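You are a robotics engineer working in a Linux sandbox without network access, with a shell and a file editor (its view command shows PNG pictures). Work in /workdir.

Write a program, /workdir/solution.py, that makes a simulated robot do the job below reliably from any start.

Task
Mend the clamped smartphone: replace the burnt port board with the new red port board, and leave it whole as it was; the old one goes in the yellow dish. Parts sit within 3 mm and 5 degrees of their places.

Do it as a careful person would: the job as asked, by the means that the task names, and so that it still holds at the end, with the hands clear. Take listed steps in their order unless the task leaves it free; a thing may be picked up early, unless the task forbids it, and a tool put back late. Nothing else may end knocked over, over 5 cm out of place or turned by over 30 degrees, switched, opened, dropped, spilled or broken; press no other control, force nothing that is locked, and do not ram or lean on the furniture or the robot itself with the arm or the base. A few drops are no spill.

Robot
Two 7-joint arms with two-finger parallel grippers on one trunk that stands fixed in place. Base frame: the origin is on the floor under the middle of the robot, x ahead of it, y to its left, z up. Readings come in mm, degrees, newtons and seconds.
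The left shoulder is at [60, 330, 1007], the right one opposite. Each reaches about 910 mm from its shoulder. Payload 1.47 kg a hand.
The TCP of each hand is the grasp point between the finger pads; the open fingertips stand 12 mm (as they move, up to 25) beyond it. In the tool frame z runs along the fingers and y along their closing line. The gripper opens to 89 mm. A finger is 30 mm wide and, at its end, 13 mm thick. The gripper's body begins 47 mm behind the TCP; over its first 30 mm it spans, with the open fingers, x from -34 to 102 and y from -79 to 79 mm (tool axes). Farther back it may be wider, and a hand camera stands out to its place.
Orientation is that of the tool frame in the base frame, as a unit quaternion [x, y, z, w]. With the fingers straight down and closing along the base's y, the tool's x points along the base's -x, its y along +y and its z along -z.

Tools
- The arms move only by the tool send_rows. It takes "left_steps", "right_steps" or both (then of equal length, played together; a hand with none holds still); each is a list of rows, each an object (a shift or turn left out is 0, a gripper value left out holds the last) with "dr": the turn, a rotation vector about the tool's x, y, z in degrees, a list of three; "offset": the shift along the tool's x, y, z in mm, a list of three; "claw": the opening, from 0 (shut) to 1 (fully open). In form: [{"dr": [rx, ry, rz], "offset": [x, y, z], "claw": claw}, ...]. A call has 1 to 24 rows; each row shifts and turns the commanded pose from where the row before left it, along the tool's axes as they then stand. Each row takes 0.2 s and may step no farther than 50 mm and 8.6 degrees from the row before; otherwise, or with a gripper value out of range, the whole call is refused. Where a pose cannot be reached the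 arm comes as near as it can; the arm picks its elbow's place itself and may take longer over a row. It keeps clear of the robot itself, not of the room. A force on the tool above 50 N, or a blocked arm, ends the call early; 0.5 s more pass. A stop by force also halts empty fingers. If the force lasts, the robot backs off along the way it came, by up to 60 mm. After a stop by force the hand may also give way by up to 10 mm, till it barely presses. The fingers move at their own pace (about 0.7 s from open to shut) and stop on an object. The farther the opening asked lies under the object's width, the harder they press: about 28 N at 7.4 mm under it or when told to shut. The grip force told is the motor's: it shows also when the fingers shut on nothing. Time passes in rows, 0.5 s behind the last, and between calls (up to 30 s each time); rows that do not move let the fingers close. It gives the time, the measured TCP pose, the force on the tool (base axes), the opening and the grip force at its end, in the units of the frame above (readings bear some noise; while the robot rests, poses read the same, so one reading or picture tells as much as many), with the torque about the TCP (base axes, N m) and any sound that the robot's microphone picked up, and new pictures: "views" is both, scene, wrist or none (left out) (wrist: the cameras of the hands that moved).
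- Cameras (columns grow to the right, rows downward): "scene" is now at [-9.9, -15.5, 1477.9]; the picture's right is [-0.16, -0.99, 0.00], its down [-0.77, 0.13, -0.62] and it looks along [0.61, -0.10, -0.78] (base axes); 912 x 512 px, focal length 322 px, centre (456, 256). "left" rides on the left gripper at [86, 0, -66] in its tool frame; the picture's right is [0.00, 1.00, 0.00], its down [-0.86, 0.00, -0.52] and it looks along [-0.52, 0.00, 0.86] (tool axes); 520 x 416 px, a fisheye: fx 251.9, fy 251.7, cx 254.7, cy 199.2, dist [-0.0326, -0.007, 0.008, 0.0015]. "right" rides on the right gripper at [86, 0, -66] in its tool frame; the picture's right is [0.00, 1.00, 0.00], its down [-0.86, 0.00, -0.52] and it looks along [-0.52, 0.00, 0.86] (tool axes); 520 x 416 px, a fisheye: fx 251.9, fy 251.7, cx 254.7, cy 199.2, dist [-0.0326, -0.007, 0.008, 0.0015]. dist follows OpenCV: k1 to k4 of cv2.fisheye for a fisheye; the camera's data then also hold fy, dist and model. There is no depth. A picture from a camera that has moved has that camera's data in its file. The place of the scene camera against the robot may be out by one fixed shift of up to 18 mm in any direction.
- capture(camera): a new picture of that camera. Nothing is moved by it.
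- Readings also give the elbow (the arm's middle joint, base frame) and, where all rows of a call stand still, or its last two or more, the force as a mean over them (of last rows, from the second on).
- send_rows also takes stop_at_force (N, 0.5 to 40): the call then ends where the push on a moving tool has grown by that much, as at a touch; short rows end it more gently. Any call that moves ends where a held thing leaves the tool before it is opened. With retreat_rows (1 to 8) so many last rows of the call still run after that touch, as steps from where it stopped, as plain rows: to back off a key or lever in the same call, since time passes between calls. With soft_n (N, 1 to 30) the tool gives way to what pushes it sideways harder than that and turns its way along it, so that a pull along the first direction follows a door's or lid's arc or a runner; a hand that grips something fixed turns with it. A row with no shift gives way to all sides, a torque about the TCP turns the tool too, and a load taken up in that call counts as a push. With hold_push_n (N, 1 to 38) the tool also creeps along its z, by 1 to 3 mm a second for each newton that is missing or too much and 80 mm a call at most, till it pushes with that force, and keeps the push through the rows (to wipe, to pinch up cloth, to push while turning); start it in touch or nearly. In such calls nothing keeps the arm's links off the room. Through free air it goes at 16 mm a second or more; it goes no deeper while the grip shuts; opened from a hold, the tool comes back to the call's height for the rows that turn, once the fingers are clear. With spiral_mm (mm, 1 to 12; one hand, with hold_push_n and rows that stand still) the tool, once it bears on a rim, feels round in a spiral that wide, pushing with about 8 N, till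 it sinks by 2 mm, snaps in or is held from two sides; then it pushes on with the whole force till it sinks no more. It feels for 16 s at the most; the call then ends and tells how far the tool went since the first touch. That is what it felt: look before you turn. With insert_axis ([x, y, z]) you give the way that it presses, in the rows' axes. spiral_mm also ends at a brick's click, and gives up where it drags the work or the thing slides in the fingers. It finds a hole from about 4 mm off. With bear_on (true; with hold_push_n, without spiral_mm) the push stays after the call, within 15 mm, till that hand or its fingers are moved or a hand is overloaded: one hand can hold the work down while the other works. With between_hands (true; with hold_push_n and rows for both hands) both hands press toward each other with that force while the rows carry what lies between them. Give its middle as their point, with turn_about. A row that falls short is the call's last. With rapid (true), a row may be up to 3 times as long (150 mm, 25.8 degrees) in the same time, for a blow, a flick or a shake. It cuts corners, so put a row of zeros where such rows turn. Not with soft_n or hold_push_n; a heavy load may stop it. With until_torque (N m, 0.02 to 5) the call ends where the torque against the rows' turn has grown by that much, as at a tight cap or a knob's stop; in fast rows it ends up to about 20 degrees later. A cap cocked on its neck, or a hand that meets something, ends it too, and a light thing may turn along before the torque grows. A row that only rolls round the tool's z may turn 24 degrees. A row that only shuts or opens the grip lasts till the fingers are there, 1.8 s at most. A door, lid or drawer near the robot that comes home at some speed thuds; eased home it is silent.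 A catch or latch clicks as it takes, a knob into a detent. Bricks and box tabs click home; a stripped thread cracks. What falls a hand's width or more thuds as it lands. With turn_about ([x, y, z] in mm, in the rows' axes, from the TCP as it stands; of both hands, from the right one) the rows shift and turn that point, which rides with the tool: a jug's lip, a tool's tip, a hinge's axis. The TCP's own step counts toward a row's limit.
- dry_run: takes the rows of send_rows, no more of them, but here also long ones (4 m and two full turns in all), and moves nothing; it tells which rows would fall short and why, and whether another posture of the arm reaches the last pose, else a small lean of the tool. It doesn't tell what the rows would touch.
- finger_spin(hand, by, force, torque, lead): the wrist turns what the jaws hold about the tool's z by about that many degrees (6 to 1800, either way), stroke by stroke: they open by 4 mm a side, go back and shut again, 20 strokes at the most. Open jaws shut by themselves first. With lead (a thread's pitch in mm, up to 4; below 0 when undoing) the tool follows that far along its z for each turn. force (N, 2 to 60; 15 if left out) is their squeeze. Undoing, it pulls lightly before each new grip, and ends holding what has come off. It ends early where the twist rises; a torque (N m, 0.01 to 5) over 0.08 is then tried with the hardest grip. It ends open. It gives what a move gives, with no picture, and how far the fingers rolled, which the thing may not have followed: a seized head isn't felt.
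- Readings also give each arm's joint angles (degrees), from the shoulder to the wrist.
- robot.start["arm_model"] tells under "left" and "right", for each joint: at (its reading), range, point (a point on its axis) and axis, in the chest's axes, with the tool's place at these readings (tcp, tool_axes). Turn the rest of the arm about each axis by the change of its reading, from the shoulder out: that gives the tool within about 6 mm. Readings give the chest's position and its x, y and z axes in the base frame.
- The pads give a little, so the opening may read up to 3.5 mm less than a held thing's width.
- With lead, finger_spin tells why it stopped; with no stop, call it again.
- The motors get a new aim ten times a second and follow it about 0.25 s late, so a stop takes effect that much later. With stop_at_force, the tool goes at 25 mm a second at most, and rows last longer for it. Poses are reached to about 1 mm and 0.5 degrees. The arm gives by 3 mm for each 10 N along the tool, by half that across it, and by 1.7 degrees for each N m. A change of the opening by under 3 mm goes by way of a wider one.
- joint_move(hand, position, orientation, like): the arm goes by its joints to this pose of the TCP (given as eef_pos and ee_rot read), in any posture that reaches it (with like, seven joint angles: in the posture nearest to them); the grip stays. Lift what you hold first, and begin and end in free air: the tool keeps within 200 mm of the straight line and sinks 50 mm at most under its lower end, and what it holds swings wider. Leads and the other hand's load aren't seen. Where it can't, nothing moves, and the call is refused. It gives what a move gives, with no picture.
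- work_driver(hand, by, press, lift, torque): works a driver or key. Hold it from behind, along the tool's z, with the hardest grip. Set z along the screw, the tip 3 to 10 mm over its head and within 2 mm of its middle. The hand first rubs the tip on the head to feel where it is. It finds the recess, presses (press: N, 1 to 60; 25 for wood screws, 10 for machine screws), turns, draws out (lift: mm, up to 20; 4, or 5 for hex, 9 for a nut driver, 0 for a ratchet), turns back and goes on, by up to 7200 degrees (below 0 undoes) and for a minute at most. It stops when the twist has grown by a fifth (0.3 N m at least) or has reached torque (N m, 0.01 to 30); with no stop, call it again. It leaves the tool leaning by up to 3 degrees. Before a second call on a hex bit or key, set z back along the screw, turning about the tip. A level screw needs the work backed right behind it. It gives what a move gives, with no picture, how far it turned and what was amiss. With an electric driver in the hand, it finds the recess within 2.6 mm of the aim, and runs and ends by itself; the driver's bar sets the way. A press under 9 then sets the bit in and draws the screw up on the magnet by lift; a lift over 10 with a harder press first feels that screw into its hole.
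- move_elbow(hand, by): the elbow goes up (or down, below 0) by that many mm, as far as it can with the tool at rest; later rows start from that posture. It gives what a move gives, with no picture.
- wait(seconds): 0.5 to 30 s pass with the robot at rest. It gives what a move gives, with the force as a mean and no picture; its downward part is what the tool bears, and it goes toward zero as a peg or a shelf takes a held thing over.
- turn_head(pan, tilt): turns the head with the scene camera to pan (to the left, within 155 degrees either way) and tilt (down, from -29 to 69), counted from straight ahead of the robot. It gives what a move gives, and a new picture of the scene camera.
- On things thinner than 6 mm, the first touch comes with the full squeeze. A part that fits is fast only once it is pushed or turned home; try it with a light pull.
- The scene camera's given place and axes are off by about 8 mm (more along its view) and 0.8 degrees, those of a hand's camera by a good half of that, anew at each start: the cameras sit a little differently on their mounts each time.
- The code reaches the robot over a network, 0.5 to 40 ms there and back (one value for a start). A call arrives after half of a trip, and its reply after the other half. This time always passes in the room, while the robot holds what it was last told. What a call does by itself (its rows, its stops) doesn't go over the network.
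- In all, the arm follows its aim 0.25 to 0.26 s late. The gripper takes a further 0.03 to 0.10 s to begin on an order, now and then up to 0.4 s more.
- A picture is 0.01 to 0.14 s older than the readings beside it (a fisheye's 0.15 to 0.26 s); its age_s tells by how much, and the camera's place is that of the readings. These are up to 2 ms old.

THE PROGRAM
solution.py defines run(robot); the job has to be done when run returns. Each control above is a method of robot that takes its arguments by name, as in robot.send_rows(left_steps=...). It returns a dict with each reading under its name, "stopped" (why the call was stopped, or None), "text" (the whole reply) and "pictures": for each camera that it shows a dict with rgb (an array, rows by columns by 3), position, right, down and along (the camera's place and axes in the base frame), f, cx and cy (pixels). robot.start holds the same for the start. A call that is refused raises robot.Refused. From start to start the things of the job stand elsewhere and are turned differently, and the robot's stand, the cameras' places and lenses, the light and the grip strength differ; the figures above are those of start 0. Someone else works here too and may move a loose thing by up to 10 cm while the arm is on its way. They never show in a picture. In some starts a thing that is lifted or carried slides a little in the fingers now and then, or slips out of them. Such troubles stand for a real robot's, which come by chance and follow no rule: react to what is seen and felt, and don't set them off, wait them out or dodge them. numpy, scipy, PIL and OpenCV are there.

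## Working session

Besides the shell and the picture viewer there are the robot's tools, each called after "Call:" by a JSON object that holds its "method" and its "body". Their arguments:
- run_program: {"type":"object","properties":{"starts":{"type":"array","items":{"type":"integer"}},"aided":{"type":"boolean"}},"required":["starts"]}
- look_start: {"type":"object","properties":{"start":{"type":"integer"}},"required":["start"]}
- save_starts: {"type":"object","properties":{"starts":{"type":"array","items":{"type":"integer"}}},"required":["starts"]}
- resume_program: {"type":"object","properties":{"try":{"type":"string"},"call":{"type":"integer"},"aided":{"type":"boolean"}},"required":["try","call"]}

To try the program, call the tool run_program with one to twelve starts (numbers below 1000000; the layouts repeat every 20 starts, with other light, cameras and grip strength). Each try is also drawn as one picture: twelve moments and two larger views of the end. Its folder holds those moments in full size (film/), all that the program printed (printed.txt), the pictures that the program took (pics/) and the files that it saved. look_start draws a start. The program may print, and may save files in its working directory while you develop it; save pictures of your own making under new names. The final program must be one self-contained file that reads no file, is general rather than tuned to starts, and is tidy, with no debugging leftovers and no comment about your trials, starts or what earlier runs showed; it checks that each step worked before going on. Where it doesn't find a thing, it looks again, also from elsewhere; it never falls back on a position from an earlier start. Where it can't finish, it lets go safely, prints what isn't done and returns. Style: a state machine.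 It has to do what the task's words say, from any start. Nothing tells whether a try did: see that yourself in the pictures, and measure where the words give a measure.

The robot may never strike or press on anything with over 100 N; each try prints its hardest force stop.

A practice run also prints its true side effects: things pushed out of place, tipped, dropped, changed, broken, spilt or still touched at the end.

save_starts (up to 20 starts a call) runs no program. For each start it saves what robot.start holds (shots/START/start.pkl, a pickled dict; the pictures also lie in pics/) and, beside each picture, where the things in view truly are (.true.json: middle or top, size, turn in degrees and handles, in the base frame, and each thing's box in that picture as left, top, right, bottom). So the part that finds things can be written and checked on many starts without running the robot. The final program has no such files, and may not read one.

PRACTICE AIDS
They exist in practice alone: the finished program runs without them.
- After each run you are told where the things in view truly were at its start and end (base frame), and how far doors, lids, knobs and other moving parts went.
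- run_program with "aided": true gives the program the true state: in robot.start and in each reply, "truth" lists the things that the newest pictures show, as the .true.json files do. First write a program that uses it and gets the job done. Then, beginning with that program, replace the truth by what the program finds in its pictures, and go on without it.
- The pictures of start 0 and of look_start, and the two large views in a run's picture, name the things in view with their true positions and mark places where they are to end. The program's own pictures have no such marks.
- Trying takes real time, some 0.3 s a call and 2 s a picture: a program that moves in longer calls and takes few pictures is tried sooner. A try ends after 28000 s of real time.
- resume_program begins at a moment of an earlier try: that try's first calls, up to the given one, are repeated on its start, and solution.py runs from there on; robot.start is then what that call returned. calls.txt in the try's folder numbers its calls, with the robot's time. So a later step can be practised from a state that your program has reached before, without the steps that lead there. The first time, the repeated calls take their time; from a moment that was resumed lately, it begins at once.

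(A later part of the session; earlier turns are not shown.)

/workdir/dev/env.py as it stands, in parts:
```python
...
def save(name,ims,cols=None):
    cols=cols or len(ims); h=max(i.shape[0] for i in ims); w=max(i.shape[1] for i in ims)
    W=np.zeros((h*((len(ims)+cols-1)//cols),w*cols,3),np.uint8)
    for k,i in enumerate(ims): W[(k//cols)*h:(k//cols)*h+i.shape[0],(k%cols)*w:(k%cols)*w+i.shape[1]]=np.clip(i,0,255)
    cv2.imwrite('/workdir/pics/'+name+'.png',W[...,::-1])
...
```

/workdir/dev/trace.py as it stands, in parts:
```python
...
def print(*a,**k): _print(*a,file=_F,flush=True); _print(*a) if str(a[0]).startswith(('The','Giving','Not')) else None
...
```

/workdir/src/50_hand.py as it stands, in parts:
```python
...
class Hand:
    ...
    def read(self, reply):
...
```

```bash
cd /workdir; cat src/55_scout.py src/35_spot.py; cat dev/story.sh dev/drop.py
```

```text
# ---------------------------------------------------------------- looking for things

BENCH_GUESS = 780.0
CARRY_HEIGHT, LOOK_HEIGHT, SEARCH_HEIGHT = PHONE_TOP + 6.0, PHONE_TOP + 20.0, 210.0
COLOUR_TOLERANCE = 0.36


class Scout:
    """Takes the empty hand about the bench and finds things with its camera."""

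    def __init__(self, hand, bench):
        self.hand, self.bench = hand, bench

    @property
    def station(self):
        """A pose in free air near the phone, at an easy distance from the shoulder."""
        return pointing_down(out_from_shoulder(self.bench.phone.p + SEARCH_HEIGHT * UP, EASY_REACH), EASY_HEADING)

    def travel(self, pose, opening=None):
        """Go over everything on the bench and down to the pose.  False if the hand did not get there."""
        hand = self.hand
        height = self.bench.height + CARRY_HEIGHT + tip_reach(0) + max(sag(hand.aim), sag(pose))
        over = pose.at_height(max(pose.p[2], height))
        if hand.aim.p[2] < height - 1.0:
            hand.move(hand.aim.at_height(height), pace=25.0)
        hand.tuck_elbow(over)
        hand.move(*hand.way_to(over, height), opening=opening, pace=30.0)
        hand.tuck_elbow(over)
        if (hand.is_twisted and hand.may_unfold) or not hand.is_at(over):
            hand.unfold(self.station)
            hand.move(*hand.way_to(over, height), opening=opening, pace=30.0)
        hand.may_unfold = not hand.is_twisted
        if opening is not None and abs(hand.opening - opening) > 2.0:
            hand.set_opening(opening)
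        if hand.is_at(over) and pose.p[2] < height:
            hand.move(pose, pace=5.0, stop_at_force=4.0)
        return hand.is_at(pose)

    def look_down(self, point, height, heading, slant=(0.0, 0.0)):
        """A picture taken from that high over the point; slant turns the line of sight about it."""
        axes = Pose.flat(*point, heading) @ Pose([0, 0, 0], turned([*slant, 0.0]))
        camera = axes @ Pose([0, 0, height], FINGERS_DOWN.R @ turned(90 * UP))
        self.travel(within_reach(camera @ CAMERA_ON_TOOL.inverse()), opening=FULL_OPENING)
        return self.hand.look()

    def look_beside(self, place, heading, back, height=LOOK_HEIGHT):
        """A picture with the open fingers pointing down, back mm behind the place and that high over the bench."""
        point = [*place[:2], self.bench.height + height + tip_reach(FULL_OPENING)]
        tool = within_reach(pointing_down(point, self.bench.phone.yaw + heading) @ Pose([-back, 0, 0]), WRIST_ROOM)
        self.travel(tool.shifted(max(sag(tool) - 15.0, 0.0) * UP), opening=FULL_OPENING)
        return self.hand.look()

    def search_phone(self):
        """Find the phone roughly: likely places in the scene pictures, checked with the hand's camera."""
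        hand, bench = self.hand, self.bench
        pictures = hand.robot.start["pictures"]
        for pan in (0, -30, 30, None):
            scene = View(pictures["scene"])
            for _, guess in spot(scene, CLOSED_PHONE, np.array([560.0, 50.0, BENCH_GUESS]), 330.0, 5.0, count=3):
                bench.phone = guess
                hand.unfold(self.station)
                view = self.look_down(guess.p, 320.0, EASY_HEADING)
                poses = [pose for _, pose in spot(view, CLOSED_PHONE, guess.p, 90.0, 4.0, count=2)]
                poses += [pose @ Pose.flat(0, 0, 0, 180) for pose in poses]
                best = max((fit([view], CLOSED_PHONE, pose, LIFTED, (10, 7, 4, 3, 2)) for pose in poses),
                           key=lambda seen: seen.support)
                if best.support > 0.6:
                    bench.phone = best.pose
                    return
            if pan is not None:
                hand.move(hand.aim.at_height(1100.0), pointing_down([350.0, 380.0, 1100.0], EASY_HEADING))
                pictures = hand.robot.turn_head(pan=pan, tilt=52)["pictures"]
        bench.phone = None
        raise Stuck("the phone was not found")

    def measure_phone(self):
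        """Picture the closed phone from several sides, feel its height and calibrate the camera on it."""
        hand, rough = self.hand, self.bench.phone
        top = rough.p + PHONE_TOP * UP
        views = [self.look_down(top, 175.0, rough.yaw - 90, slant) for slant in ((0, 0), (22, 0), (-22, 0))]
        views += [self.look_beside(rough.p, *stand, LOOK_HEIGHT + 15) for stand in ((0, 70), (-90, 70), (-90, 15))]
        poses = []
        for view in views:
            pose = spot(view, CLOSED_PHONE, rough.p, 25.0, 3.0, np.arange(-6, 7, 3) + rough.yaw, count=1)[0][1]
            pose = fit([view], CLOSED_PHONE, pose, LIFTED, (8, 5, 3, 2)).pose
            poses.append(fit([view], CLOSED_PHONE, pose, FREE, (3, 2, 1)).pose)

        self.travel(rough @ pointing_down([0, -15, PHONE_TOP + 15 + tip_reach(0)], -90), opening=0.0)
        if not hand.feel(-35 * UP, pace=1.5):
            raise Stuck("the phone is not where it was seen")
        hand.mount, self.bench.phone, support = calibrate(views, poses, hand.tips[2] - PHONE_TOP)
        if support < 0.6:
            raise Stuck("the pictures of the phone do not agree")

    def map_bench(self):
        """See where the bench is bare on the phone's left."""
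        bench = self.bench
        view = self.look_down(bench.phone.apply([-160.0, 70.0, 0]), 280.0, bench.phone.yaw - 90)
        across, along = np.meshgrid(np.arange(-330.0, -48.0, 2.0), np.arange(-120.0, 170.0, 2.0))
        bench.points = bench.phone.apply(np.stack([across, along, 0 * across], -1))
        picture = np.log(cv2.GaussianBlur(view.colours(bench.points), (0, 0), 1.2) + 10)
        picture -= np.median(picture, axis=(0, 1))
        tint, edge = np.ptp(picture, axis=-1), np.hypot(*np.gradient(picture.mean(-1)))
        bench.bare = view.sees(bench.points) & (tint < 0.2) & (edge < 0.06)

    def overviews(self, near):
        """Pictures from above, first of the place near, then all round the phone."""
        phone = self.bench.phone
        places = phone.apply([[x, y, 0] for x in (-170.0, 0.0, 130.0, 230.0) for y in (-30.0, 120.0)])
        for place in [near, *sorted(places, key=lambda place: np.linalg.norm(place - near))]:
            place = np.array([*place[:2], self.bench.height])
            reach = max(from_shoulder(place), CRAMPED_REACH + 40.0)
            heading = phone.yaw - (90 if reach < CLOSE_REACH else 45)
            yield place, self.look_down(out_from_shoulder(place, reach), SEARCH_HEIGHT, heading)

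    def sight_dish(self, view, near, half):
        """The dish's pose if the picture shows it within half of the place near, else None."""
        centre = np.array([*near[:2], self.bench.height])
        for _, pose in spot(view, DISH, centre, half, 3.0, range(0, 180, 10), count=3):
            seen = fit([view], DISH, pose, FLAT, (6, 4, 2))
            if seen.support > 0.45 and seen.in_view > 0.4 and colour_miss(view, DISH, seen.pose) < COLOUR_TOLERANCE:
                return seen.pose
        return None

    def search_dish(self):
        bench = self.bench
        for place, view in self.overviews(bench.phone.apply([200.0, 0, 0]) if bench.dish is None else bench.dish.p):
            dish = self.sight_dish(view, place, 150.0)
            if dish is not None:
                return dish
        raise Stuck("the yellow dish was not found")

    def check_rest(self, way):
        """The rest is loose: see how far it has come along with something that was slid that way."""
        bench = self.bench
        _, view = next(self.overviews(bench.rest.p))
        guesses = [bench.rest.shifted(share * way) for share in np.linspace(0.0, 1.0, 8)]
        seen = max((fit([view], REST, guess, FLAT, (12, 8, 5, 3, 2)) for guess in guesses), key=lambda seen: seen.support)
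        if seen.support > 0.6:
            bench.rest = seen.pose

    def candidates(self, view, part, place, half):
        """Poses, the likeliest first, at which one picture may show the part, at any height it can lie at."""
        grain = 2.5 if part.shape.radius > 50 else 1.5
        fits = []
        for height in self.bench.height + np.array([0.0, 0.5, 1.0]) * DECK_HEIGHT:
            for _, pose in spot(view, part.shape, np.array([*place[:2], height]), half, grain):
                seen = fit([view], part.shape, pose, LIFTED, (4, 3, 2, 1))
                if seen.support < 0.8:
                    seen = fit_leaning([view], part.shape, seen.pose)
                if seen.support > 0.5 and seen.in_view > 0.5 and self.bench.is_in_range(seen.pose):
                    fits.append(seen)
        poses = []
        for seen in sorted(fits, key=lambda seen: -seen.support):
            is_new = not any(seen.pose.is_near(pose, 8.0, 20.0) for pose in poses)
            if is_new and colour_miss(view, part.shape, seen.pose) < COLOUR_TOLERANCE:
                poses.append(seen.pose)
        return poses[:3]

    def inspect(self, part, guess):
        """The part's pose from two close pictures, or None if it does not lie near the guess."""
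        views = [self.look_beside(guess.p, part.heading, 75.0)]
        seen = fit(views, part.shape, guess, LIFTED, (4, 3, 2, 1))
        pose = seen.pose
        if seen.support < 0.75 or colour_miss(views[0], part.shape, pose) > COLOUR_TOLERANCE:
            poses = self.candidates(views[0], part, guess.p, 45.0)
            if not poses:
                return None
            pose = poses[0]
        views.append(self.look_beside(pose.p, part.heading, 0.0))
        seen = fit_leaning(views, part.shape, fit(views, part.shape, pose, LIFTED).pose)
        if seen.support < 0.65:
            return None
        if np.ptp(part.corners(seen.pose)[::2, 2]) > 3.0:
            return seen.pose
        levels = self.bench.height + np.array([0.0, DISH_FLOOR, PLATE_SIZE[2], CLAMP_SIZE[2], POST_SIZE[2], part.home[1]])
        level = levels[np.abs(levels - 0.5 - seen.pose.p[2]).argmin()]
        rests_on_it = -2.5 < seen.pose.p[2] - level < (0.8 if level == levels[-1] else 1.5)
        flat = fit(views, part.shape, seen.pose.levelled().at_height(level if rests_on_it else seen.pose.p[2]),
                   FLAT, (1.2, 0.8))
        return flat.pose if flat.support > seen.support - 0.3 else seen.pose

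    def locate(self, part):
        """See where and how the part lies: where it was last seen, or else wherever a search finds it."""
        for guess in self.guesses(part):
            pose = self.inspect(part, guess)
            if pose is not None:
                part.pose = pose
                return
        raise Stuck(f"the {part.name} was not found")

    def guesses(self, part):
        """Poses at which the part may lie, each with the side that it would show set as its shape."""
        near = self.bench.phone.apply([110.0, 0, 0]) if part.pose is None else part.pose.p
        for part.shape in (part.shape, UNDERSIDES[part.face] if part.is_face_up else part.face):
            if part.pose is not None:
                yield part.pose.levelled()
            for place, view in self.overviews(near):
                yield from self.candidates(view, part, place, 130.0)


def hue(colours):
    """Colours without their brightness."""
    level = np.log(np.asarray(colours) + 25.0)
    return level - level.mean(axis=-1, keepdims=True)


def vivid(picture):
    """A picture on a scale where hue counts twice as much as brightness."""
    return (np.log(picture + 25.0) + hue(picture)).astype(np.float32)


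def spot(view, shape, centre, half, grain, yaws=range(0, 360, 10), count=8):
    """The likeliest (score, pose) of a thing that stands within half of centre, by its colours."""
    margin = 1.5 * grain
    picture, _, points = view.top_view(centre + shape.top * UP, half + shape.radius + margin + 2 * grain, grain)
    picture = vivid(picture)
    level, power = picture.sum(-1), (picture ** 2).sum(-1)
    best, best_yaw = -1.0, 0.0
    for yaw in yaws:
        pattern, mask = shape.paint(yaw, grain, margin)
        pattern = vivid(pattern)
        pattern = (pattern - pattern[mask].mean()) * mask[..., None]
        area = mask.astype(np.float32)
        variance = (cv2.matchTemplate(power, area, cv2.TM_CCORR)
                    - cv2.matchTemplate(level, area, cv2.TM_CCORR) ** 2 / (3 * area.sum()))
        score = 2 * cv2.matchTemplate(picture, pattern, cv2.TM_CCORR) / (variance + (pattern ** 2).sum())
        best_yaw = np.where(score > best, yaw, best_yaw)
        best = np.maximum(score, best)
    border = (len(picture) - len(best)) // 2
    peaks = np.argwhere(best == cv2.dilate(best, np.ones((5, 5), np.uint8)))
    peaks = sorted(map(tuple, peaks), key=lambda peak: -best[peak])[:count]
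    return [(float(best[r, c]), Pose.flat(*points[r + border, c + border, :2], centre[2], best_yaw[r, c]))
            for r, c in peaks]


def leaned(view, shape, pose, lean):
    """The pose with that lean from level in which the thing looks most like it does in the given pose."""
    eye, points = view.camera.p, pose.apply(shape.points * [1, 1, 0] + shape.top * UP)
    plane = Pose(points.mean(axis=0), pose.levelled().R @ turned([*lean, 0.0]))
    rays = points - eye
    on_plane = plane.inverse().apply(eye + rays * ((plane.p - eye) @ plane.R[:, 2] / (rays @ plane.R[:, 2]))[:, None])
    middle = shape.points[:, :2].mean(axis=0)
    model, shown = (shape.points[:, :2] - middle) @ [1, 1j], on_plane[:, :2] @ [1, 1j]
    factor = np.vdot(model, shown) / np.vdot(model, model)
    place = eye + (plane.apply(on_plane.mean(axis=0)) - eye) / abs(factor)
    return Pose(place, plane.R @ turned(np.degrees(np.angle(factor)) * UP)) @ Pose([*-middle, -shape.top])


def fit_leaning(views, shape, pose):
    """A fit in all six directions; a poor one is tried again from poses that lean this way and that."""
    reaches = np.geomspace(max(shape.radius / 6, 4.0), 1.0, 5)
    best = fit(views, shape, pose, FREE, (3, 2, 1))
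    for angle, ways in ((15.0, range(0, 360, 90)), (30.0, range(0, 360, 90)), (30.0, range(45, 360, 90))):
        for start in [leaned(views[0], shape, best.pose, angle * turned(way * UP)[:2, 0]) for way in ways]:
            if not 0.25 < best.support < 0.85:
                return best
            seen = fit(views[:1], shape, start, FREE, reaches)
            if len(views) > 1:
                seen = fit(views, shape, seen.pose, FREE, reaches)
            best = max(best, seen, key=lambda seen: seen.support)
    return best


def colour_miss(view, shape, pose):
    """How far the worst of the shape's patches is from its colour, if the thing has this pose."""
    worst = 0.0
    for index, patch in enumerate(shape.patches):
        x, y = np.meshgrid(patch.x + np.linspace(-0.4, 0.4, 9) * patch.width,
                           patch.y + np.linspace(-0.35, 0.35, 9) * patch.length)
        points = pose.apply(np.stack([x, y, np.full_like(x, patch.z)], -1))
        shown = view.sees(points)
        for other in shape.patches[index + 1:]:
            shown &= other.distance(x, y) > 1.0
        if not (patch.line or patch.hole) and patch.width * patch.length > 60 and shown.sum() > 10:
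            misses = np.linalg.norm(hue(view.colours(points)) - hue(patch.colour), axis=-1)
            worst = max(worst, float(np.median(misses[shown])))
    return worst


def calibrate(views, poses, height):
    """The hand camera's mount and the phone's pose that explain all views of the closed phone.

    `poses` are the phone's rough poses as each view shows it, `height` is the bench's.
    Also gives the share of edges that agree.
    """
    mount = np.zeros(6)
    phone = Pose.flat(*np.mean([pose.p[:2] for pose in poses], axis=0), height, poses[0].yaw)
    for reach in (1.5, 1.5, 1.0):
        sets = [find_edges(view, CLOSED_PHONE, pose, reach) for view, pose in zip(views, poses)]
        trust = np.concatenate([edges.trust for edges in sets])

        def placed(values):
            return phone.nudged([*values[6:8], 0, 0, 0, values[8]])

        def misses(values):
            return np.concatenate([edges.misses(placed(values), edges.view.given.nudged(values[:6])) for edges in sets])

        values = np.r_[mount, np.zeros(3)]
        for loss in ("soft_l1", "cauchy"):
            values = least_squares(lambda v: np.r_[misses(v) * np.sqrt(trust), v[:3] / 20, v[3:6] / 2],
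                                   values, loss=loss, f_scale=0.4).x
        support = trust[np.abs(misses(values)) < 1.0].sum() / sum(edges.sought for edges in sets)
        mount, phone = values[:6], placed(values)
        poses = [phone] * len(views)
        for view in views:
            view.camera = view.given.nudged(mount)
    return mount, phone, float(support)


#!/bin/bash
# story.sh run t0 t1 [extra exclude pattern]
awk -F'[][]' -v a=${2:-0} -v b=${3:-99999} '/^\[/{t=$2} t+0>=a && t+0<=b' /workdir/runs/$1/trace.txt | grep -v "${4:-fit \|feel \|close \|candidates \[\]\|unfold\|hold change\|heard\|right open\|left open}" | sed 's/ open [-0-9]* *\(q .*\)\?$//; s/  */ /g; s/ port board//; s/ frame//; s/ module//; s/pouch //; s/back //; s/; the commanded pose is now the measured one//; s/ pop$//' | cut -c1-130


# ---- development only: open the fingers in mid carry, to practise recovery
_DROPS=1; _left={}; _rng=[None]
_send=Hand.send
def _send2(s,rows,**o):
    m=_M[0]
    if m is not None and s is m.hand and m.hold is not None and not o and len(rows)>2:
        if _rng[0] is None: _rng[0]=np.random.default_rng(int(abs(m.hand.mount).sum()*1e6))
        d=np.cumsum([np.hypot(*r.get('offset',[0,0])[:2]) for r in rows]); key=(m.part.name,m.goal)
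        if d[-1]>60 and _left.setdefault(key,_DROPS)>0:
            _left[key]-=1
            at=_rng[0].uniform(15,min(d[-1]-10,110)); k=int(np.searchsorted(d,at)); r=rows[k]
            share=(at-(d[k-1] if k else 0))/(d[k]-(d[k-1] if k else 0))
            _send(s,rows[:k]+[{'offset':[v*share for v in r['offset']],'dr':[v*share for v in r['dr']]}])
            _say('   INJECT drop at',_fp(s.pose@m.hold))
            _send(s,[{'offset':[v*0.4 for v in r['offset']],'claw':(s.opening+5)/89}])
            _send(s,[{'claw':max(m.widths[0]-6,1)/89}])
            s.aim=s.pose; raise Lost
    _send(s,rows,**o)
Hand.send=_send2
```

```bash
cd /workdir; dev/story.sh 050_start114 480 640 | head -120
```

```text
[484] FIND red -> PRESS (-0.8,-48.8,24.6;0.0) 
[489] PRESS red -> NEXT (-0.8,-48.8,24.6;0.0) snap
[496] FIND speaker -> GRIP (-112.6,-86.1,0.0;0.2) 
[506] GRIP speaker -> INSERT (-112.4,-86.1,0.0;0.2) 
[508] INJECT drop at (-64.2,-43.5,36.9;0.2)
[510] TRUE speaker [-57. -39. 8.] -18 11
The speaker left the fingers.
[516] FIND speaker -> RESCUE (-56.6,-38.5,3.6;-17.6 t10.8) 
[516] plan merit 0.46 w 21.0 tips [-55.74 -38.9 7.51] head -17 lean 6
[525] TRUE battery [-125. -29. 3.] 0 0
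[528] TRUE battery [-156. -60. 3.] 0 0
[533] TRUE speaker [-57. -39. 45.] -17 11
[533] RESCUE speaker -> PARK (-56.6,-38.5,3.6;-17.6 t10.8) 
[534] TRUE speaker [-57. -38. 43.] 1 6
[535] TRUE speaker [-85. -40. 43.] 1 6
[536] TRUE speaker [-113. -85. 22.] 0 6
[539] STOP stopped in row 10 (left hand): the held thing left the tool f [-0.1 -0.3 0.6] w 12.3
[539] TRUE speaker [-114. -90. 6.] 4 22
The speaker left the fingers.
[540] TRUE speaker [-115. -89. 6.] 5 8
[548] FIND speaker -> RESCUE (-114.4,-88.6,2.5;5.2 t6.2) 
[548] plan merit 0.99 w 21.1 tips [-114.69 -88.73 2.7 ] head 5 lean 0
[563] TRUE speaker [-116. -90. 44.] 6 6
[563] RESCUE speaker -> PARK (-114.4,-88.6,2.5;5.2 t6.2) 
[564] TRUE speaker [-115. -86. 22.] 1 5
[566] TRUE speaker [-115. -86. 6.] 1 5
[569] PARK speaker -> FIND (-114.1,-85.6,-0.2;0.4 t0.4) 
[576] FIND speaker -> RESCUE (-115.0,-86.1,2.3;0.1 t6.1) 
[576] plan merit 0.99 w 21.0 tips [-115.28 -86.14 3.01] head 0 lean 1
[589] TRUE speaker [-115. -86. 44.] 0 6
[589] RESCUE speaker -> PARK (-115.0,-86.1,2.3;0.1 t6.1) 
[591] TRUE speaker [-113. -85. 21.] 0 5
[593] TRUE speaker [-115. -86. 6.] 0 5
[595] PARK speaker -> FIND (-114.1,-86.2,0.5;0.0 t0.1) 
[602] FIND speaker -> RESCUE (-114.6,-86.4,2.3;-0.4 t6.4) 
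[602] plan merit 0.99 w 21.0 tips [-114.81 -86.42 3.04] head -0 lean 1
[617] TRUE speaker [-115. -86. 43.] -1 6
[617] RESCUE speaker -> PARK (-114.6,-86.4,2.3;-0.4 t6.4) 
[618] TRUE speaker [-113. -86. 21.] 0 5
[621] TRUE speaker [-114. -85. 6.] 0 5
[623] PARK speaker -> FIND (-114.1,-85.4,-0.8;0.1 t0.3) 
[630] FIND speaker -> RESCUE (-114.9,-86.1,3.0;-0.4 t6.3) 
[630] plan merit 0.99 w 21.0 tips [-115.13 -86.15 3.73] head -0 lean 0
```

```bash
cd /workdir; diff src_ctx7/60_job.py src/60_job.py; dev/story.sh 050_start115 255 380 | head -70
```

```text
51,52c51
<         self.grips = 0
<         self.chance = np.random.default_rng(0)
---
>         self.tried = []
115c114
<         if self.grips == 2:
---
>         if len(self.tried) == 2:
129c128
<         if is_seated or (can_grip and self.grips < 2):
---
>         if is_seated or (can_grip and len(self.tried) < 2):
131c130
<         return State.RESCUE if self.grips < 5 else State.DRAG
---
>         return State.RESCUE if len(self.tried) < 5 else State.DRAG
136c135
<         way, touch = bench.way_out(part), bench.touch_point(part)
---
>         way, (touch, heading) = bench.way_out(part), bench.touch_point(part)
138c137
<         above = pointing_down([*touch[:2], highest + 5.0 + tip_reach(0)], bench.phone.yaw - 90)
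---
>         above = pointing_down([*touch[:2], highest + 5.0 + tip_reach(0)], heading)
143c142,144
<         self.grips, part.is_untouched = 0, False
---
>         if bench.rest is not None and outside(bench.rest, PLATE_SIZE, touch) < 40.0:
>             self.scout.check_rest(way)
>         self.tried, part.is_untouched = [], False
149c150
<         self.grips += 1
---
>         self.tried.append(part.grip(Pose([0, 0, 0])))
171c172
<         self.grips = 0
---
>         self.tried = []
184,187c185,193
<         grip = max(bench.grips(part), key=lambda grip: (
<             grip.merit * (1.5 if suits_turning(grip.tool) else 1.0) * self.chance.uniform(1 - 0.15 * self.grips, 1)))
<         self.grips += 1
<         if grip.merit < 0.25 + 0.05 * self.grips:
---
>         def promise(grip):
>             """A grip counts for less if it is like one that has just failed."""
>             unlike = np.array([np.linalg.norm((part.pose @ failed).change_to(grip.tool)) for failed in self.tried])
>             novelty = np.prod(1 - 0.3 * np.exp(-(unlike / 9.0) ** 2))
>             return grip.merit * novelty * (1.5 if suits_turning(grip.tool) else 1.0)
> 
>         grip = max(bench.grips(part), key=promise)
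>         self.tried.append(part.pose.inverse() @ grip.tool)
>         if grip.merit < 0.25 + 0.05 * len(self.tried):
197c203,207
<         hand.set_opening(grip.width - 3.0 if part.is_board else 0.7 * grip.width - 2.0)
---
>         least = 0.7 * grip.width - 2.0
>         for opening in np.arange(grip.width - 3.0, least, -4.0) if part.is_board else [least]:
>             hand.set_opening(opening)
>             if hand.opening > opening + 2.0 and hand.squeeze > 6.0:
>                 break
199c209
<         self.widths = 0.7 * grip.width, 1.05 * grip.width + 1.5
---
>         self.widths = opening + 1.0, 1.05 * grip.width + 1.5
255c265
<         self.grips = 0
---
>         self.tried = []
322c332
<         self.grips, self.hand.last_sound = 0, None
---
>         self.tried, self.hand.last_sound = [], None
[260] FIND battery -> NEXT (-111.5,-10.3,0.0;0.2)
[265] FIND speaker -> GRIP (0.0,-47.9,23.4;-0.2) 
[274] GRIP speaker -> PARK (0.0,-48.2,23.4;-0.4)
[277] INJECT drop at (-72.4,-46.4,37.2;0.1 t0.2)
[278] TRUE speaker [-79. -53. 5.] -13 19
The speaker left the fingers.
[282] TRUE aerial [-92. 88. 3.] 1 0
[283] TRUE aerial [-75. 114. 3.] 3 0
[283] candidates ['(-78.1,-52.2,2.4;-12.9 t19.6)'] pic 40
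[290] FIND speaker -> RESCUE (-78.0,-52.2,2.8;-12.9 t19.5)
[290] plan merit 0.75 w 21.2 tips [-74.7 -53.64 0.27] head -13 lean 0
[303] TRUE speaker [-77. -51. 9.] -13 72
The speaker left the fingers.
```

```bash
cd /workdir; grep -n "Giving" -B40 runs/050_start119/trace.txt | cut -c1-170 | grep -v "fit \|feel " | tail -30; ls runs/050_start119/pics | tail -30 | tr '\n' ' '; dev/story.sh 050_start119 0 2000 | tail -30
```

```text
200-[436] FIND burnt port board -> NEXT (235.7,-15.6,5.0;7.8) pop open 5 q [51. 57.]
204-[442] FIND red port board -> GRIP (90.8,-22.4,12.0;-18.7)  open 5 q [66. 29.]
207-[450]    close 12.5 w 16.6 gf 10.1 tip -1.06 fz 1.6
208-[451] GRIP red port board -> INSERT (90.6,-22.7,12.0;-18.4)  open 5 
209-[453]    INJECT drop at (23.9,-47.0,37.9;-0.1 t0.1)
210-[454]       TRUE red port board [ 48. -50.  13.] -1 31
211-The red port board left the fingers.
213-[459]    candidates ['(60.4,-48.7,31.8;-0.3 t8.3)'] pic 61
215-[470]    candidates [] pic 63
216-[477]    candidates [] pic 64
217-[485]    candidates ['(47.8,-50.5,8.1;4.1)'] pic 65
219-[494]    candidates ['(33.2,-47.9,-11.8;-13.8 t35.7)'] pic 66
221-[507]    candidates [] pic 68
222-[513]    candidates [] pic 69
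223-[520]    candidates [] pic 70
224-[529]    candidates [] pic 71
225-[537]    candidates [] pic 72
226-[544]    candidates [] pic 73
227-[560]    unfold [60.1, 19.2, -33.2, 91.8, 10.7, 72.1, -110.1]
229-[564]    candidates [] pic 74
230-[570]    candidates [] pic 75
231-[576]    candidates [] pic 76
232-[581]    candidates [] pic 77
233-[589]    candidates [] pic 78
234-[597]    candidates [] pic 79
235-[604]    candidates [] pic 80
236-[613]    candidates [] pic 81
237-[624]    candidates [] pic 82
238-[634]    candidates [] pic 83
239:Giving up: the red port board was not found
362_left.json 362_left.png 364_left.json 364_left.png 367_left.json 367_left.png 369_left.json 369_left.png 371_left.json 371_left.png 378_left.json 378_left.png 381_left.json 381_left.png 383_left.json 383_left.png 385_left.json 385_left.png 388_left.json 388_left.png 390_left.json 390_left.png 392_left.json 392_left.png 394_left.json 394_left.png 397_left.json 397_left.png 399_left.json 399_left.png [323] RESCUE speaker -> PARK (-90.2,-36.3,3.1;34.8 t20.2)
[330] PARK speaker -> FIND (-110.4,-72.6,-0.7;0.1 t0.2)
[335] FIND speaker -> NEXT (-110.3,-73.5,0.0;1.0)
[346] FIND burnt -> GRIP (-0.4,-49.1,23.4;-0.2) 
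[353] TRUE burnt [ 0. -50. 25.] 0 4
[355] STOP stopped in row 3 (left hand): the held thing left the tool f [ 0.2 -1. 0.2] w 14.8
The burnt left the fingers.
[367] FIND burnt -> GRIP (-0.3,-49.4,24.7;-1.1)
[376] GRIP burnt -> DISCARD (-0.5,-49.5,24.7;-0.8)
[377] INJECT drop at (-0.5,-3.7,37.9;-0.3 t0.3)
The burnt left the fingers.
[394] candidates ['(0.1,-2.1,23.6;-0.1)', '(-28.7,-1.8,23.6;179.5 t2.9)'] pic 51
[402] FIND burnt -> GRIP (0.0,-2.1,23.4;-0.1)
[412] GRIP burnt -> DISCARD (-0.5,-2.0,23.4;-0.3)
[424] DISCARD burnt -> FIND (234.4,-15.9,4.0;6.6)
[436] FIND burnt -> NEXT (235.7,-15.6,5.0;7.8)
[442] FIND red -> GRIP (90.8,-22.4,12.0;-18.7) 
[451] GRIP red -> INSERT (90.6,-22.7,12.0;-18.4) 
[453] INJECT drop at (23.9,-47.0,37.9;-0.1 t0.1)
[454] TRUE red [ 48. -50. 13.] -1 31
The red left the fingers.
[459] candidates ['(60.4,-48.7,31.8;-0.3 t8.3)'] pic 61
[485] candidates ['(47.8,-50.5,8.1;4.1)'] pic 65
[494] candidates ['(33.2,-47.9,-11.8;-13.8 t35.7)'] pic 66
Giving up: the red was not found
Not done: insert the red.
Not done: insert the speaker.
Not done: insert the battery.
Not done: insert the aerial.
Not done: insert the shell.
```

```bash
cd /workdir; sed -n 208,222p runs/050_start119/trace.txt | cut -c1-200; cat dev/trace.py | head -70; cat dev/env.py; ls runs/050_start119/pics/*.png | sed -n 58,68p
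```

```text
[451] GRIP red port board -> INSERT (90.6,-22.7,12.0;-18.4)  open 5 
[453]    INJECT drop at (23.9,-47.0,37.9;-0.1 t0.1)
[454]       TRUE red port board [ 48. -50.  13.] -1 31
The red port board left the fingers.
[459]    fit inspect NEW_BOARD 1 4 (20.9,-47.4,49.9;4.5) s0.29 v1.00 pic 61
[459]    candidates ['(60.4,-48.7,31.8;-0.3 t8.3)'] pic 61
[466]    fit inspect NEW_BOARD 2 4 (60.9,-48.7,28.3;-0.4 t8.3) s0.55 v0.77 pic 62
[470]    candidates [] pic 63
[477]    candidates [] pic 64
[485]    candidates ['(47.8,-50.5,8.1;4.1)'] pic 65
[494]    fit inspect NEW_BOARD 1 4 (47.0,-48.7,-1.1;-3.7) s0.48 v1.00 pic 66
[494]    candidates ['(33.2,-47.9,-11.8;-13.8 t35.7)'] pic 66
[502]    fit inspect NEW_BOARD 2 4 (33.6,-47.9,-10.2;-14.2 t35.7) s0.42 v1.00 pic 67
[507]    candidates [] pic 68
[513]    candidates [] pic 69


# ---- development tracing (not part of the final file)
import sys as _sys, time as _time
np.set_printoptions(precision=2,suppress=True,linewidth=200)
_M=[None]; _NPIC=[0]; _T={}; _LAST={}
def _fp(p):
    if p is None: return 'None'
    m=_M[0]
    if m.bench.phone is not None: p=m.bench.phone.inverse()@p
    return f'({p.p[0]:.1f},{p.p[1]:.1f},{p.p[2]:.1f};{p.yaw:.1f}'+(f' t{p.tilt:.1f})' if p.tilt>0.05 else ')')
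_F=open('trace.txt','w')
_print=print
def print(*a,**k): _print(*a,file=_F,flush=True); _print(*a) if str(a[0]).startswith(('The','Giving','Not')) else None
def _say(*a): _print(f'[{_M[0].hand.reply["time_s"]:.0f}]',*a,file=_F,flush=True)
def _wrap(cls,name,after):
    f=getattr(cls,name)
    def g(self,*a,**k):
        r=f(self,*a,**k); after(self,r,*a,**k); return r
    setattr(cls,name,g)
def _caller(n=2):
    f=_sys._getframe(n)
    while f.f_code.co_name in('g','_wrap') or f.f_code.co_name.startswith('_'): f=f.f_back
    return f.f_code.co_name
_wrap(Mender,'__init__',lambda s,r,*a:_M.__setitem__(0,s))
for _n in ('survey','find','drag','grip','rescue','turn_over','park','discard','insert','press'):
    if hasattr(Mender,_n): _wrap(Mender,_n,lambda s,r,n=_n:_say(n.upper(),s.part.name,'->',r.name,_fp(s.part.pose),s.hand.last_sound or '','open',s.hand.open_catches,('q %s'%np.round(s.hand.joints[:2])) if n in('find','survey') else ''))
_fit=fit
_NAMES={id(v):k for k,v in globals().items() if isinstance(v,Shape)}
def fit(views,shape,pose,free=FLAT,reaches=(3.0,2.0,1.2,0.8)):
    r=_fit(views,shape,pose,free,reaches); who=_sys._getframe(1).f_code.co_name
    if who in('inspect','grip','measure_hold','sight_dish'): _say('   fit',who,_NAMES.get(id(shape),'?'),len(views),len(free),_fp(r.pose),f's{r.support:.2f} v{r.in_view:.2f}','pic',_NPIC[0])
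    return r
_cal=calibrate
def calibrate(*a):
    r=_cal(*a); print('calibrate',r[0],r[1].p,round(r[1].yaw,2),round(r[2],2)); return r
_wrap(Scout,'candidates',lambda s,r,*a:_say('   candidates',[_fp(getattr(p,'pose',p)) for p in r],'pic',_NPIC[0]))
_wrap(Bench,'way_out',lambda s,r,*a:_say('   way',r@s.phone.R))
_wrap(Scout,'check_rest',lambda s,r,*a:_say('   REST now',_fp(s.bench.rest)))
_wrap(Hand,'unfold',lambda s,r,*a:_say('   unfold',s.joints))
def _felt(s,r,by,force=2.0,pace=1.0):
    m=_M[0]; t=m.bench.phone.inverse().apply(s.tips)
    _say('   feel',_caller(),force,r,'tips',t,'part',_fp(s.pose@m.hold) if m.hold is not None else '','w',s.opening)
_wrap(Hand,'feel',_felt)
_wrap(Hand,'drag',lambda s,r,*a:_say('   dragged tips',_M[0].bench.phone.inverse().apply(s.tips),'f',s.force))
def _gripped(s,r,op):
    m=_M[0]
    if _caller() in('grip','rescue'): _say('   close',op,'w',s.opening,'gf',s.squeeze,'tip',round(s.tips[2]-m.part.pose.p[2],2),'fz',s.force[2])
_wrap(Hand,'set_opening',_gripped)
def _read(s,r,reply):
    if _M[0] is None: return
    m=_M[0]; st=reply['stopped'] or ''
    if st and 'force on the tool changed' not in st: _say('   STOP',st[:110],'f',s.force,'w',s.opening)
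    for l in reply['text'].splitlines():
        if l.startswith('heard'): _say('   ',l)
    if s.side=='left' and m.bench.phone is not None:
        q=s.joints; out=293*np.sin(np.radians(-q[1]))*np.cos(np.radians(q[0]-45))
        if out>125 and abs(out-_T.get('out',0))>6 or 'elbow' in _sys._getframe(2).f_code.co_name:
            _say('   ELBOW',_sys._getframe(2).f_code.co_name[:4],round(out),np.round(q[:3]),'tool',((s.pose.p-SHOULDER)@m.bench.phone.R).round(),round(wrap(s.pose.yaw-m.bench.phone.yaw)))
        _T['out']=out if out<=125 or abs(out-_T.get('out',0))>6 else _T.get('out',0)
    if reply.get('pictures'): _NPIC[0]+=1
    for t in reply.get('truth',[]):
        if 'centre' in t and any(k in t['name'] for k in ('shell','aerial','pouch','speaker','port board','dish','rest','felt')):
            o=_T.get(t['name']); n=(np.array(t['centre']),t.get('yaw',0),t.get('tilt',0)); _LAST[t['name']]=t
            if o is None or np.linalg.norm(o[0]-n[0])>2.5 or abs(o[1]-n[1])>2 or abs(o[2]-n[2])>2:
                _T[t['name']]=n
                if o is not None and m.bench.phone is not None and (m.hold is None or m.part.name.split()[0] not in t['name'] or n[2]>3):
                    _say('      TRUE',t['name'],m.bench.phone.inverse().apply(n[0]).round(),round(wrap(n[1]-m.bench.phone.yaw)),n[2])
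_wrap(Hand,'read',_read)
_mh=Mender.measure_hold
import glob,pickle,json,sys,os
_src=''.join(open(f).read() for f in sorted(glob.glob('/workdir/src/[1-4]*.py')))
exec(compile(_src,'src','exec'))
U=np.array([.70711,.70711,0]); V=np.array([.70711,-.70711,0])
np.set_printoptions(precision=2,suppress=True,linewidth=200)
def save(name,ims,cols=None):
    cols=cols or len(ims); h=max(i.shape[0] for i in ims); w=max(i.shape[1] for i in ims)
    W=np.zeros((h*((len(ims)+cols-1)//cols),w*cols,3),np.uint8)
    for k,i in enumerate(ims): W[(k//cols)*h:(k//cols)*h+i.shape[0],(k%cols)*w:(k%cols)*w+i.shape[1]]=np.clip(i,0,255)
    cv2.imwrite('/workdir/pics/'+name+'.png',W[...,::-1])
def overlay(view,shape,pose,size=460,pad=12,text=None):
    e=find_edges(view,shape,pose,0.8)
    px=view.project(pose.apply(shape.points)); lo=px.min(0)-pad; hi=px.max(0)+pad
    s=size/max(hi-lo); M=np.array([[s,0,-lo[0]*s],[0,s,-lo[1]*s]])
    im=cv2.warpAffine(view.data['rgb'],M,tuple(int(v) for v in (hi-lo)*s),flags=cv2.INTER_CUBIC)
    for q in px: cv2.circle(im,tuple(int(v*16) for v in (q-lo)*s),16,(0,120,255),-1,cv2.LINE_AA,4)
    m=e.misses(pose)
    for q,k in zip(e.pixels,m): cv2.circle(im,tuple(int(v*16) for v in (q-lo)*s),20,(0,255,0) if abs(k)<.7 else (255,0,255),-1,cv2.LINE_AA,4)
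    if text: cv2.putText(im,text,(3,14),0,0.45,(255,255,0),1)
    return im
def fp(p): 
    r=np.degrees(Rotation.from_matrix(p.levelled().R.T@p.R).as_rotvec())
    return f'{p.p} yaw {p.yaw:.2f}'+(f' tilt {r[:2]}' if p.tilt>0.01 else '')
runs/050_start119/pics/315_left.png
runs/050_start119/pics/318_left.png
runs/050_start119/pics/320_left.png
runs/050_start119/pics/322_left.png
runs/050_start119/pics/324_left.png
runs/050_start119/pics/327_left.png
runs/050_start119/pics/341_left.png
runs/050_start119/pics/343_left.png
runs/050_start119/pics/346_left.png
runs/050_start119/pics/349_left.png
runs/050_start119/pics/351_left.png
```

```bash
cd /workdir; dev/story.sh 050_start115 320 480 | head -70; cat src/30_vision.py
```

```text
[419] candidates ['(-73.2,-51.0,4.1;167.0 t45.5)'] pic 52
[428] candidates ['(-158.1,-162.1,19.1;50.9 t33.4)', '(-144.8,-145.2,12.9;50.5 t26.1)'] pic 54
[437] candidates ['(-193.2,-148.8,20.8;-173.1 t36.1)'] pic 55
[449] candidates ['(-173.8,-146.7,34.7;179.3 t5.6)', '(-127.0,-141.1,14.5;179.2 t31.0)', '(-189.0,-146.4,33.0;179.1 t7.7)'] pic 57
[462] candidates ['(-77.9,-126.4,18.6;175.0 t27.6)', '(-133.5,0.6,28.7;-156.7 t17.2)', '(-74.5,-153.4,-0.5;63.1 t28.2)'] pic 59
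[474] candidates ['(-74.8,-49.6,2.6;167.8 t4.2)', '(-123.5,-139.0,-19.5;179.9 t27.0)', '(-106.0,-152.9,13.3;-176.4 t22.7)'] pic 60
# ---------------------------------------------------------------- seeing

FINGER_HALF_WIDTH, FINGER_THICKNESS = 15.0, 13.0
CAMERA_ON_TOOL = Pose([86.0, 0.0, -66.0], turned([0.0, -31.23, 0.0]) @ turned(90 * UP))
FLAT, LIFTED, FREE = (0, 1, 5), (0, 1, 2, 5), (0, 1, 2, 3, 4, 5)


def tip_reach(opening):
    """How far the fingertips stand beyond the TCP at this opening."""
    return float(np.interp(opening, [0, 10, 20, 30, 40, 50, 60, 70, 80, 89],
                           [24.7, 25.2, 25.3, 25.1, 24.3, 23.0, 21.3, 18.9, 15.8, 12.3]))


class View:
    """A picture with its camera.  `mount` corrects the camera's given place."""

    def __init__(self, picture, opening=None, mount=np.zeros(6)):
        self.data = picture
        self.rgb = picture["rgb"].astype(np.float32)
        axes = np.array([picture["right"], picture["down"], picture["along"]]).T
        self.given = Pose(picture["position"], Rotation.from_matrix(axes).as_matrix())
        self.tool = self.given @ CAMERA_ON_TOOL.inverse()
        self.opening = opening
        self.camera = self.given.nudged(mount)
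        brightest = self.rgb.max(axis=-1)
        dull = self.rgb[(np.ptp(self.rgb, axis=-1) < 0.35 * (brightest + 1)) & (brightest > 50)]
        self.balance = (np.array(BENCH) / np.median(dull, axis=0)).astype(np.float32)

    def project(self, points, camera=None):
        camera = camera or self.camera
        local = (points - camera.p) @ camera.R
        data = self.data
        if data.get("model") == "fisheye":
            radius = np.maximum(np.hypot(local[..., 0], local[..., 1]), 1e-9)
            angle = np.arctan2(radius, local[..., 2])
            scale = angle * np.polyval([*data["dist"][::-1], 1.0], angle ** 2) / radius
        else:
            scale = 1 / np.maximum(local[..., 2], 1e-3)
        return local[..., :2] * scale[..., None] * [data["f"], data.get("fy", data["f"])] + [data["cx"], data["cy"]]

    def sees(self, points):
        """Whether the points lie in the picture and not behind the hand."""
        pixels = self.project(points)
        rows, columns = self.rgb.shape[:2]
        seen = np.all((pixels > 4) & (pixels < [columns - 5, rows - 5]), axis=-1)
        if self.opening is None:
            return seen
        seen &= (np.linalg.norm(pixels - [self.data["cx"], self.data["cy"]], axis=-1) < 0.49 * columns)
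        seen &= pixels[..., 1] < 0.82 * rows
        eye = self.tool.inverse().apply(self.camera.p)
        ray = self.tool.inverse().apply(points) - eye
        for x in (FINGER_HALF_WIDTH, 0.0, -FINGER_HALF_WIDTH):
            share = (x - eye[0]) / np.minimum(ray[..., 0], -1e-6)
            aside = np.abs(eye[1] + share * ray[..., 1]) - self.opening / 2
            above = tip_reach(self.opening) + 1.5 - eye[2] - share * ray[..., 2]
            seen &= ~((share < 1.02) & (above > 0) & (aside > -1.5) & (aside < FINGER_THICKNESS + 0.6 * above))
        return seen

    def colours(self, points):
        """The colours at a grid of points, scaled so that the bench is mid grey."""
        pixels = self.project(points).astype(np.float32)
        return cv2.remap(self.rgb, pixels[..., 0], pixels[..., 1], cv2.INTER_CUBIC).clip(0) * self.balance

    def top_view(self, centre, half, grain):
        """The level plane round centre as seen from straight above."""
        ticks = np.arange(-int(half / grain), int(half / grain) + 1) * grain
        points = np.stack([*np.meshgrid(ticks, ticks), np.zeros((len(ticks),) * 2)], -1) + centre
        picture, seen = self.colours(points), self.sees(points)
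        picture[~seen] = BENCH
        return picture, seen, points


@dataclass
class Edges:
    """Border points of a shape, and where one view shows them."""
    view: View
    points: np.ndarray
    pixels: np.ndarray
    across: np.ndarray
    trust: np.ndarray
    owner: np.ndarray
    sought: float

    def misses(self, pose, camera=None):
        """How many pixels each point lies beside its edge if the thing has this pose."""
        return np.sum((self.view.project(pose.apply(self.points), camera) - self.pixels) * self.across, axis=1)


def find_edges(view, shape, pose, reach):
    """Look for each border point of the shape along its normal, up to reach away."""
    points, normals = shape.points.copy(), shape.normals @ pose.R.T
    wall_shows = np.sum((view.camera.p - pose.apply(points)) * normals, axis=1) > 0
    points[wall_shows, 2] = shape.feet[wall_shows]
    world = pose.apply(points)
    seen = view.sees(world)
    if not seen.any():
        return Edges(view, points[:0], np.zeros((0, 2)), np.zeros((0, 2)), np.zeros(0), np.zeros(0), 0.0)
    points, world, normals = points[seen], world[seen], normals[seen]
    steps, lines, trust = shape.steps[seen], shape.lines[seen], shape.trust[seen]

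    pixels = view.project(world)
    along = view.project(world + 0.1 * np.cross(pose.R[:, 2], normals)) - pixels
    along /= np.linalg.norm(along, axis=1, keepdims=True)
    across = along[:, ::-1] * [1, -1]
    per_mm = np.sum((view.project(world + 0.1 * normals) - pixels) * across, axis=1) * 10
    across *= np.sign(per_mm)[:, None]
    span = np.maximum(reach * np.abs(per_mm), 1.5)
    offsets = np.arange(-np.ceil(span.max()) - 3, np.ceil(span.max()) + 3.1, 0.25)
    profile = 0
    for slide in (-1.0, 0.0, 1.0):
        at = ((pixels + slide * along)[:, None] + offsets[:, None] * across[:, None]).astype(np.float32)
        profile = profile + cv2.remap(view.rgb, at[..., 0], at[..., 1], cv2.INTER_CUBIC) / 3

    slope = gaussian_filter1d(profile, 2.5, axis=1, order=1) * 4
    ridge = gaussian_filter1d(profile, 3.5, axis=1, order=2) * 16
    response = np.where(steps.any(axis=1)[:, None], np.einsum("nkc,nc->nk", slope, steps),
                        np.linalg.norm(slope, axis=2))
    response = np.where(lines[:, None], np.einsum("nkc,nc->nk", ridge, steps), response)
    response /= profile.mean(axis=(1, 2))[:, None] + 20
    peak = (response > np.roll(response, 1, 1)) & (response >= np.roll(response, -1, 1))
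    nearness = 1 - 0.6 * (offsets / span[:, None]) ** 2
    merit = np.where(peak & (np.abs(offsets) <= span[:, None]), response * nearness, 0)
    best = np.clip(merit.argmax(axis=1), 1, len(offsets) - 2)
    before, top, after = (response[np.arange(len(best)), best + k] for k in (-1, 0, 1))
    found = (merit.max(axis=1) > 0) & (top > 0.035)
    offset = offsets[best] + 0.125 * (before - after) / np.minimum(before - 2 * top + after, -1e-9)
    return Edges(view, points[found], (pixels + offset[:, None] * across)[found], across[found],
                 trust[found], shape.owner[seen][found], float(trust.sum()))


@dataclass
class Fit:
    """A pose, the share of the sought edges that agree with it, and the share that was in view."""
    pose: Pose
    support: float
    in_view: float


def fit(views, shape, pose, free=FLAT, reaches=(3.0, 2.0, 1.2, 0.8)):
    """Move the pose, in the free ones of its six directions, until the shape lies on the pictures' edges."""
    def moved(values):
        change = np.zeros(6)
        change[list(free)] = values
        return pose.nudged(change)

    for reach in reaches:
        sets = [find_edges(view, shape, pose, reach) for view in views]
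        if sum(len(edges.points) for edges in sets) < 12:
            return Fit(pose, 0.0, 0.0)
        trust = np.concatenate([edges.trust for edges in sets])
        weights, values = trust, np.zeros(len(free))

        def misses(values):
            return np.concatenate([edges.misses(moved(values)) for edges in sets])

        miss = misses(values)
        slopes = np.stack([(misses(0.01 * unit) - miss) / 0.01 for unit in np.eye(len(free))], axis=1)
        for scale in np.geomspace(2 * reach, 0.4 * reach, 6):
            weights = trust / (1 + ((miss + slopes @ values) / scale) ** 2)
            normal = slopes.T @ (weights[:, None] * slopes) + 0.02 * np.eye(len(free))
            values = -np.linalg.solve(normal, slopes.T @ (weights * miss))
        miss = misses(values)
        pose = moved(values)
    sought = sum(edges.sought for edges in sets)
    return Fit(pose, float(trust[np.abs(miss) < 0.7].sum() / sought), sought / shape.trust.sum() / len(views))
```

```bash
cd /workdir; dev/story.sh 050_start115 303 2000 "fit \|feel \|close \|candidates\|unfold\|hold change\|heard\|right open\|left open" | head -60; python3 - <<'E'
exec(open('dev/env.py').read())
fs=sorted(glob.glob('runs/050_start119/pics/*_left.png'))
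print(len(fs))
ims=[cv2.imread(fs[k-1])[...,::-1] for k in (61,62,63,64,65,66)]
save('t',ims,3)
E
```

```text
[303] TRUE speaker [-77. -51. 9.] -13 72
The speaker left the fingers.
[481] FIND speaker -> RESCUE (-73.1,-52.7,6.8;171.3 t9.9)
[481] plan merit 0.00 w 53.1 tips [-70.62 -36.3 14.83] head -98 lean 0
[481] RESCUE speaker -> DRAG (-73.1,-52.7,6.8;171.3 t9.9)
[481] way [-28.28 -28.28 0. ]
[493] TRUE speaker [-82. -66. 2.] -13 180
[493] dragged tips [-99.96 -81.05 5.69] f [-0.1 -0.6 -0.5]
[494] DRAG speaker -> FIND (-101.4,-81.0,0.0;171.3)
[504] FIND speaker -> RESCUE (-82.1,-66.0,0.0;167.1)
[504] plan merit 0.00 w 53.0 tips [-78.4 -49.89 10.15] head -103 lean 0
[504] RESCUE speaker -> DRAG (-82.1,-66.0,0.0;167.1)
[504] way [-17.32 -10. 0. ]
[514] TRUE speaker [-95. -73. 2.] -13 180
[514] dragged tips [-98.47 -75.24 0.29] f [1.6 0.4 3.4]
[515] DRAG speaker -> FIND (-99.4,-76.0,0.0;167.1)
[521] FIND speaker -> RESCUE (-94.8,-73.8,-1.2;166.7 t0.2)
[521] plan merit 0.94 w 53.0 tips [-94.64 -73.32 -0.07] head -103 lean 0
[533] TRUE speaker [-94. -75. 38.] -13 180
[533] RESCUE speaker -> PARK (-94.8,-73.8,-1.2;166.7 t0.2)
[538] TRUE speaker [-183. -72. 42.] 158 180
[540] TRUE speaker [-195. -72. 20.] 180 180
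[542] TRUE speaker [-195. -73. 3.] 180 180
[544] PARK speaker -> FIND (-193.9,-72.6,-1.1;0.0 t0.4)
[562] FIND speaker -> RESCUE (-195.1,-73.3,-1.0;0.1 t0.1)
[562] plan merit 0.94 w 53.0 tips [-195.07 -73.83 0.12] head -90 lean 0
[573] TRUE speaker [-195. -73. 38.] -179 180
[573] RESCUE speaker -> PARK (-195.1,-73.3,-1.0;0.1 t0.1)
[574] TRUE speaker [-194. -70. 19.] 180 180
[577] TRUE speaker [-193. -71. 3.] 180 180
[579] PARK speaker -> FIND (-194.6,-71.7,-1.1;-0.2 t0.3)
[584] FIND speaker -> RESCUE (-193.3,-70.9,-1.3;0.4 t0.3)
[584] plan merit 0.94 w 53.0 tips [-193.27 -71.41 -0.15] head -90 lean 0
[597] TRUE speaker [-193. -71. 39.] -179 180
[597] RESCUE speaker -> PARK (-193.3,-70.9,-1.3;0.4 t0.3)
[598] TRUE speaker [-195. -73. 20.] 180 180
[601] TRUE speaker [-194. -73. 2.] 180 180
[602] PARK speaker -> FIND (-194.1,-72.9,-1.5;-0.1)
[608] FIND speaker -> RESCUE (-193.7,-73.4,0.0;0.4)
[608] plan merit 0.94 w 53.0 tips [-193.74 -73.87 1.15] head -90 lean 0
[622] TRUE speaker [-194. -73. 38.] 180 180
[622] RESCUE speaker -> PARK (-193.7,-73.4,0.0;0.4)
[623] TRUE speaker [-194. -70. 18.] 180 180
[626] TRUE speaker [-194. -71. 3.] 180 180
[628] PARK speaker -> FIND (-193.7,-72.1,0.0;-0.2 t0.1)
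[633] FIND speaker -> RESCUE (-194.4,-72.4,0.0;-0.2)
[633] plan merit 0.94 w 53.0 tips [-194.39 -72.88 1.15] head -90 lean 0
[645] TRUE speaker [-194. -71. 38.] 180 180
[645] RESCUE speaker -> PARK (-194.4,-72.4,0.0;-0.2)
[647] TRUE speaker [-194. -71. 18.] -179 180
[649] TRUE speaker [-193. -72. 3.] -179 180
[651] PARK speaker -> FIND (-193.7,-72.5,0.1;0.2 t0.3)
[656] FIND speaker -> RESCUE (-193.0,-72.4,0.0;0.5)
[656] plan merit 0.94 w 53.0 tips [-192.96 -72.92 1.15] head -90 lean 0
[668] TRUE speaker [-194. -71. 36.] -179 180
[668] RESCUE speaker -> PARK (-193.0,-72.4,0.0;0.5)
[670] TRUE speaker [-195. -72. 19.] 180 180
[672] TRUE speaker [-195. -71. 3.] 180 180
[674] PARK speaker -> FIND (-193.8,-71.8,0.1;-0.0 t0.2)
[680] FIND speaker -> RESCUE (-194.2,-71.6,0.0;0.1)
84
```

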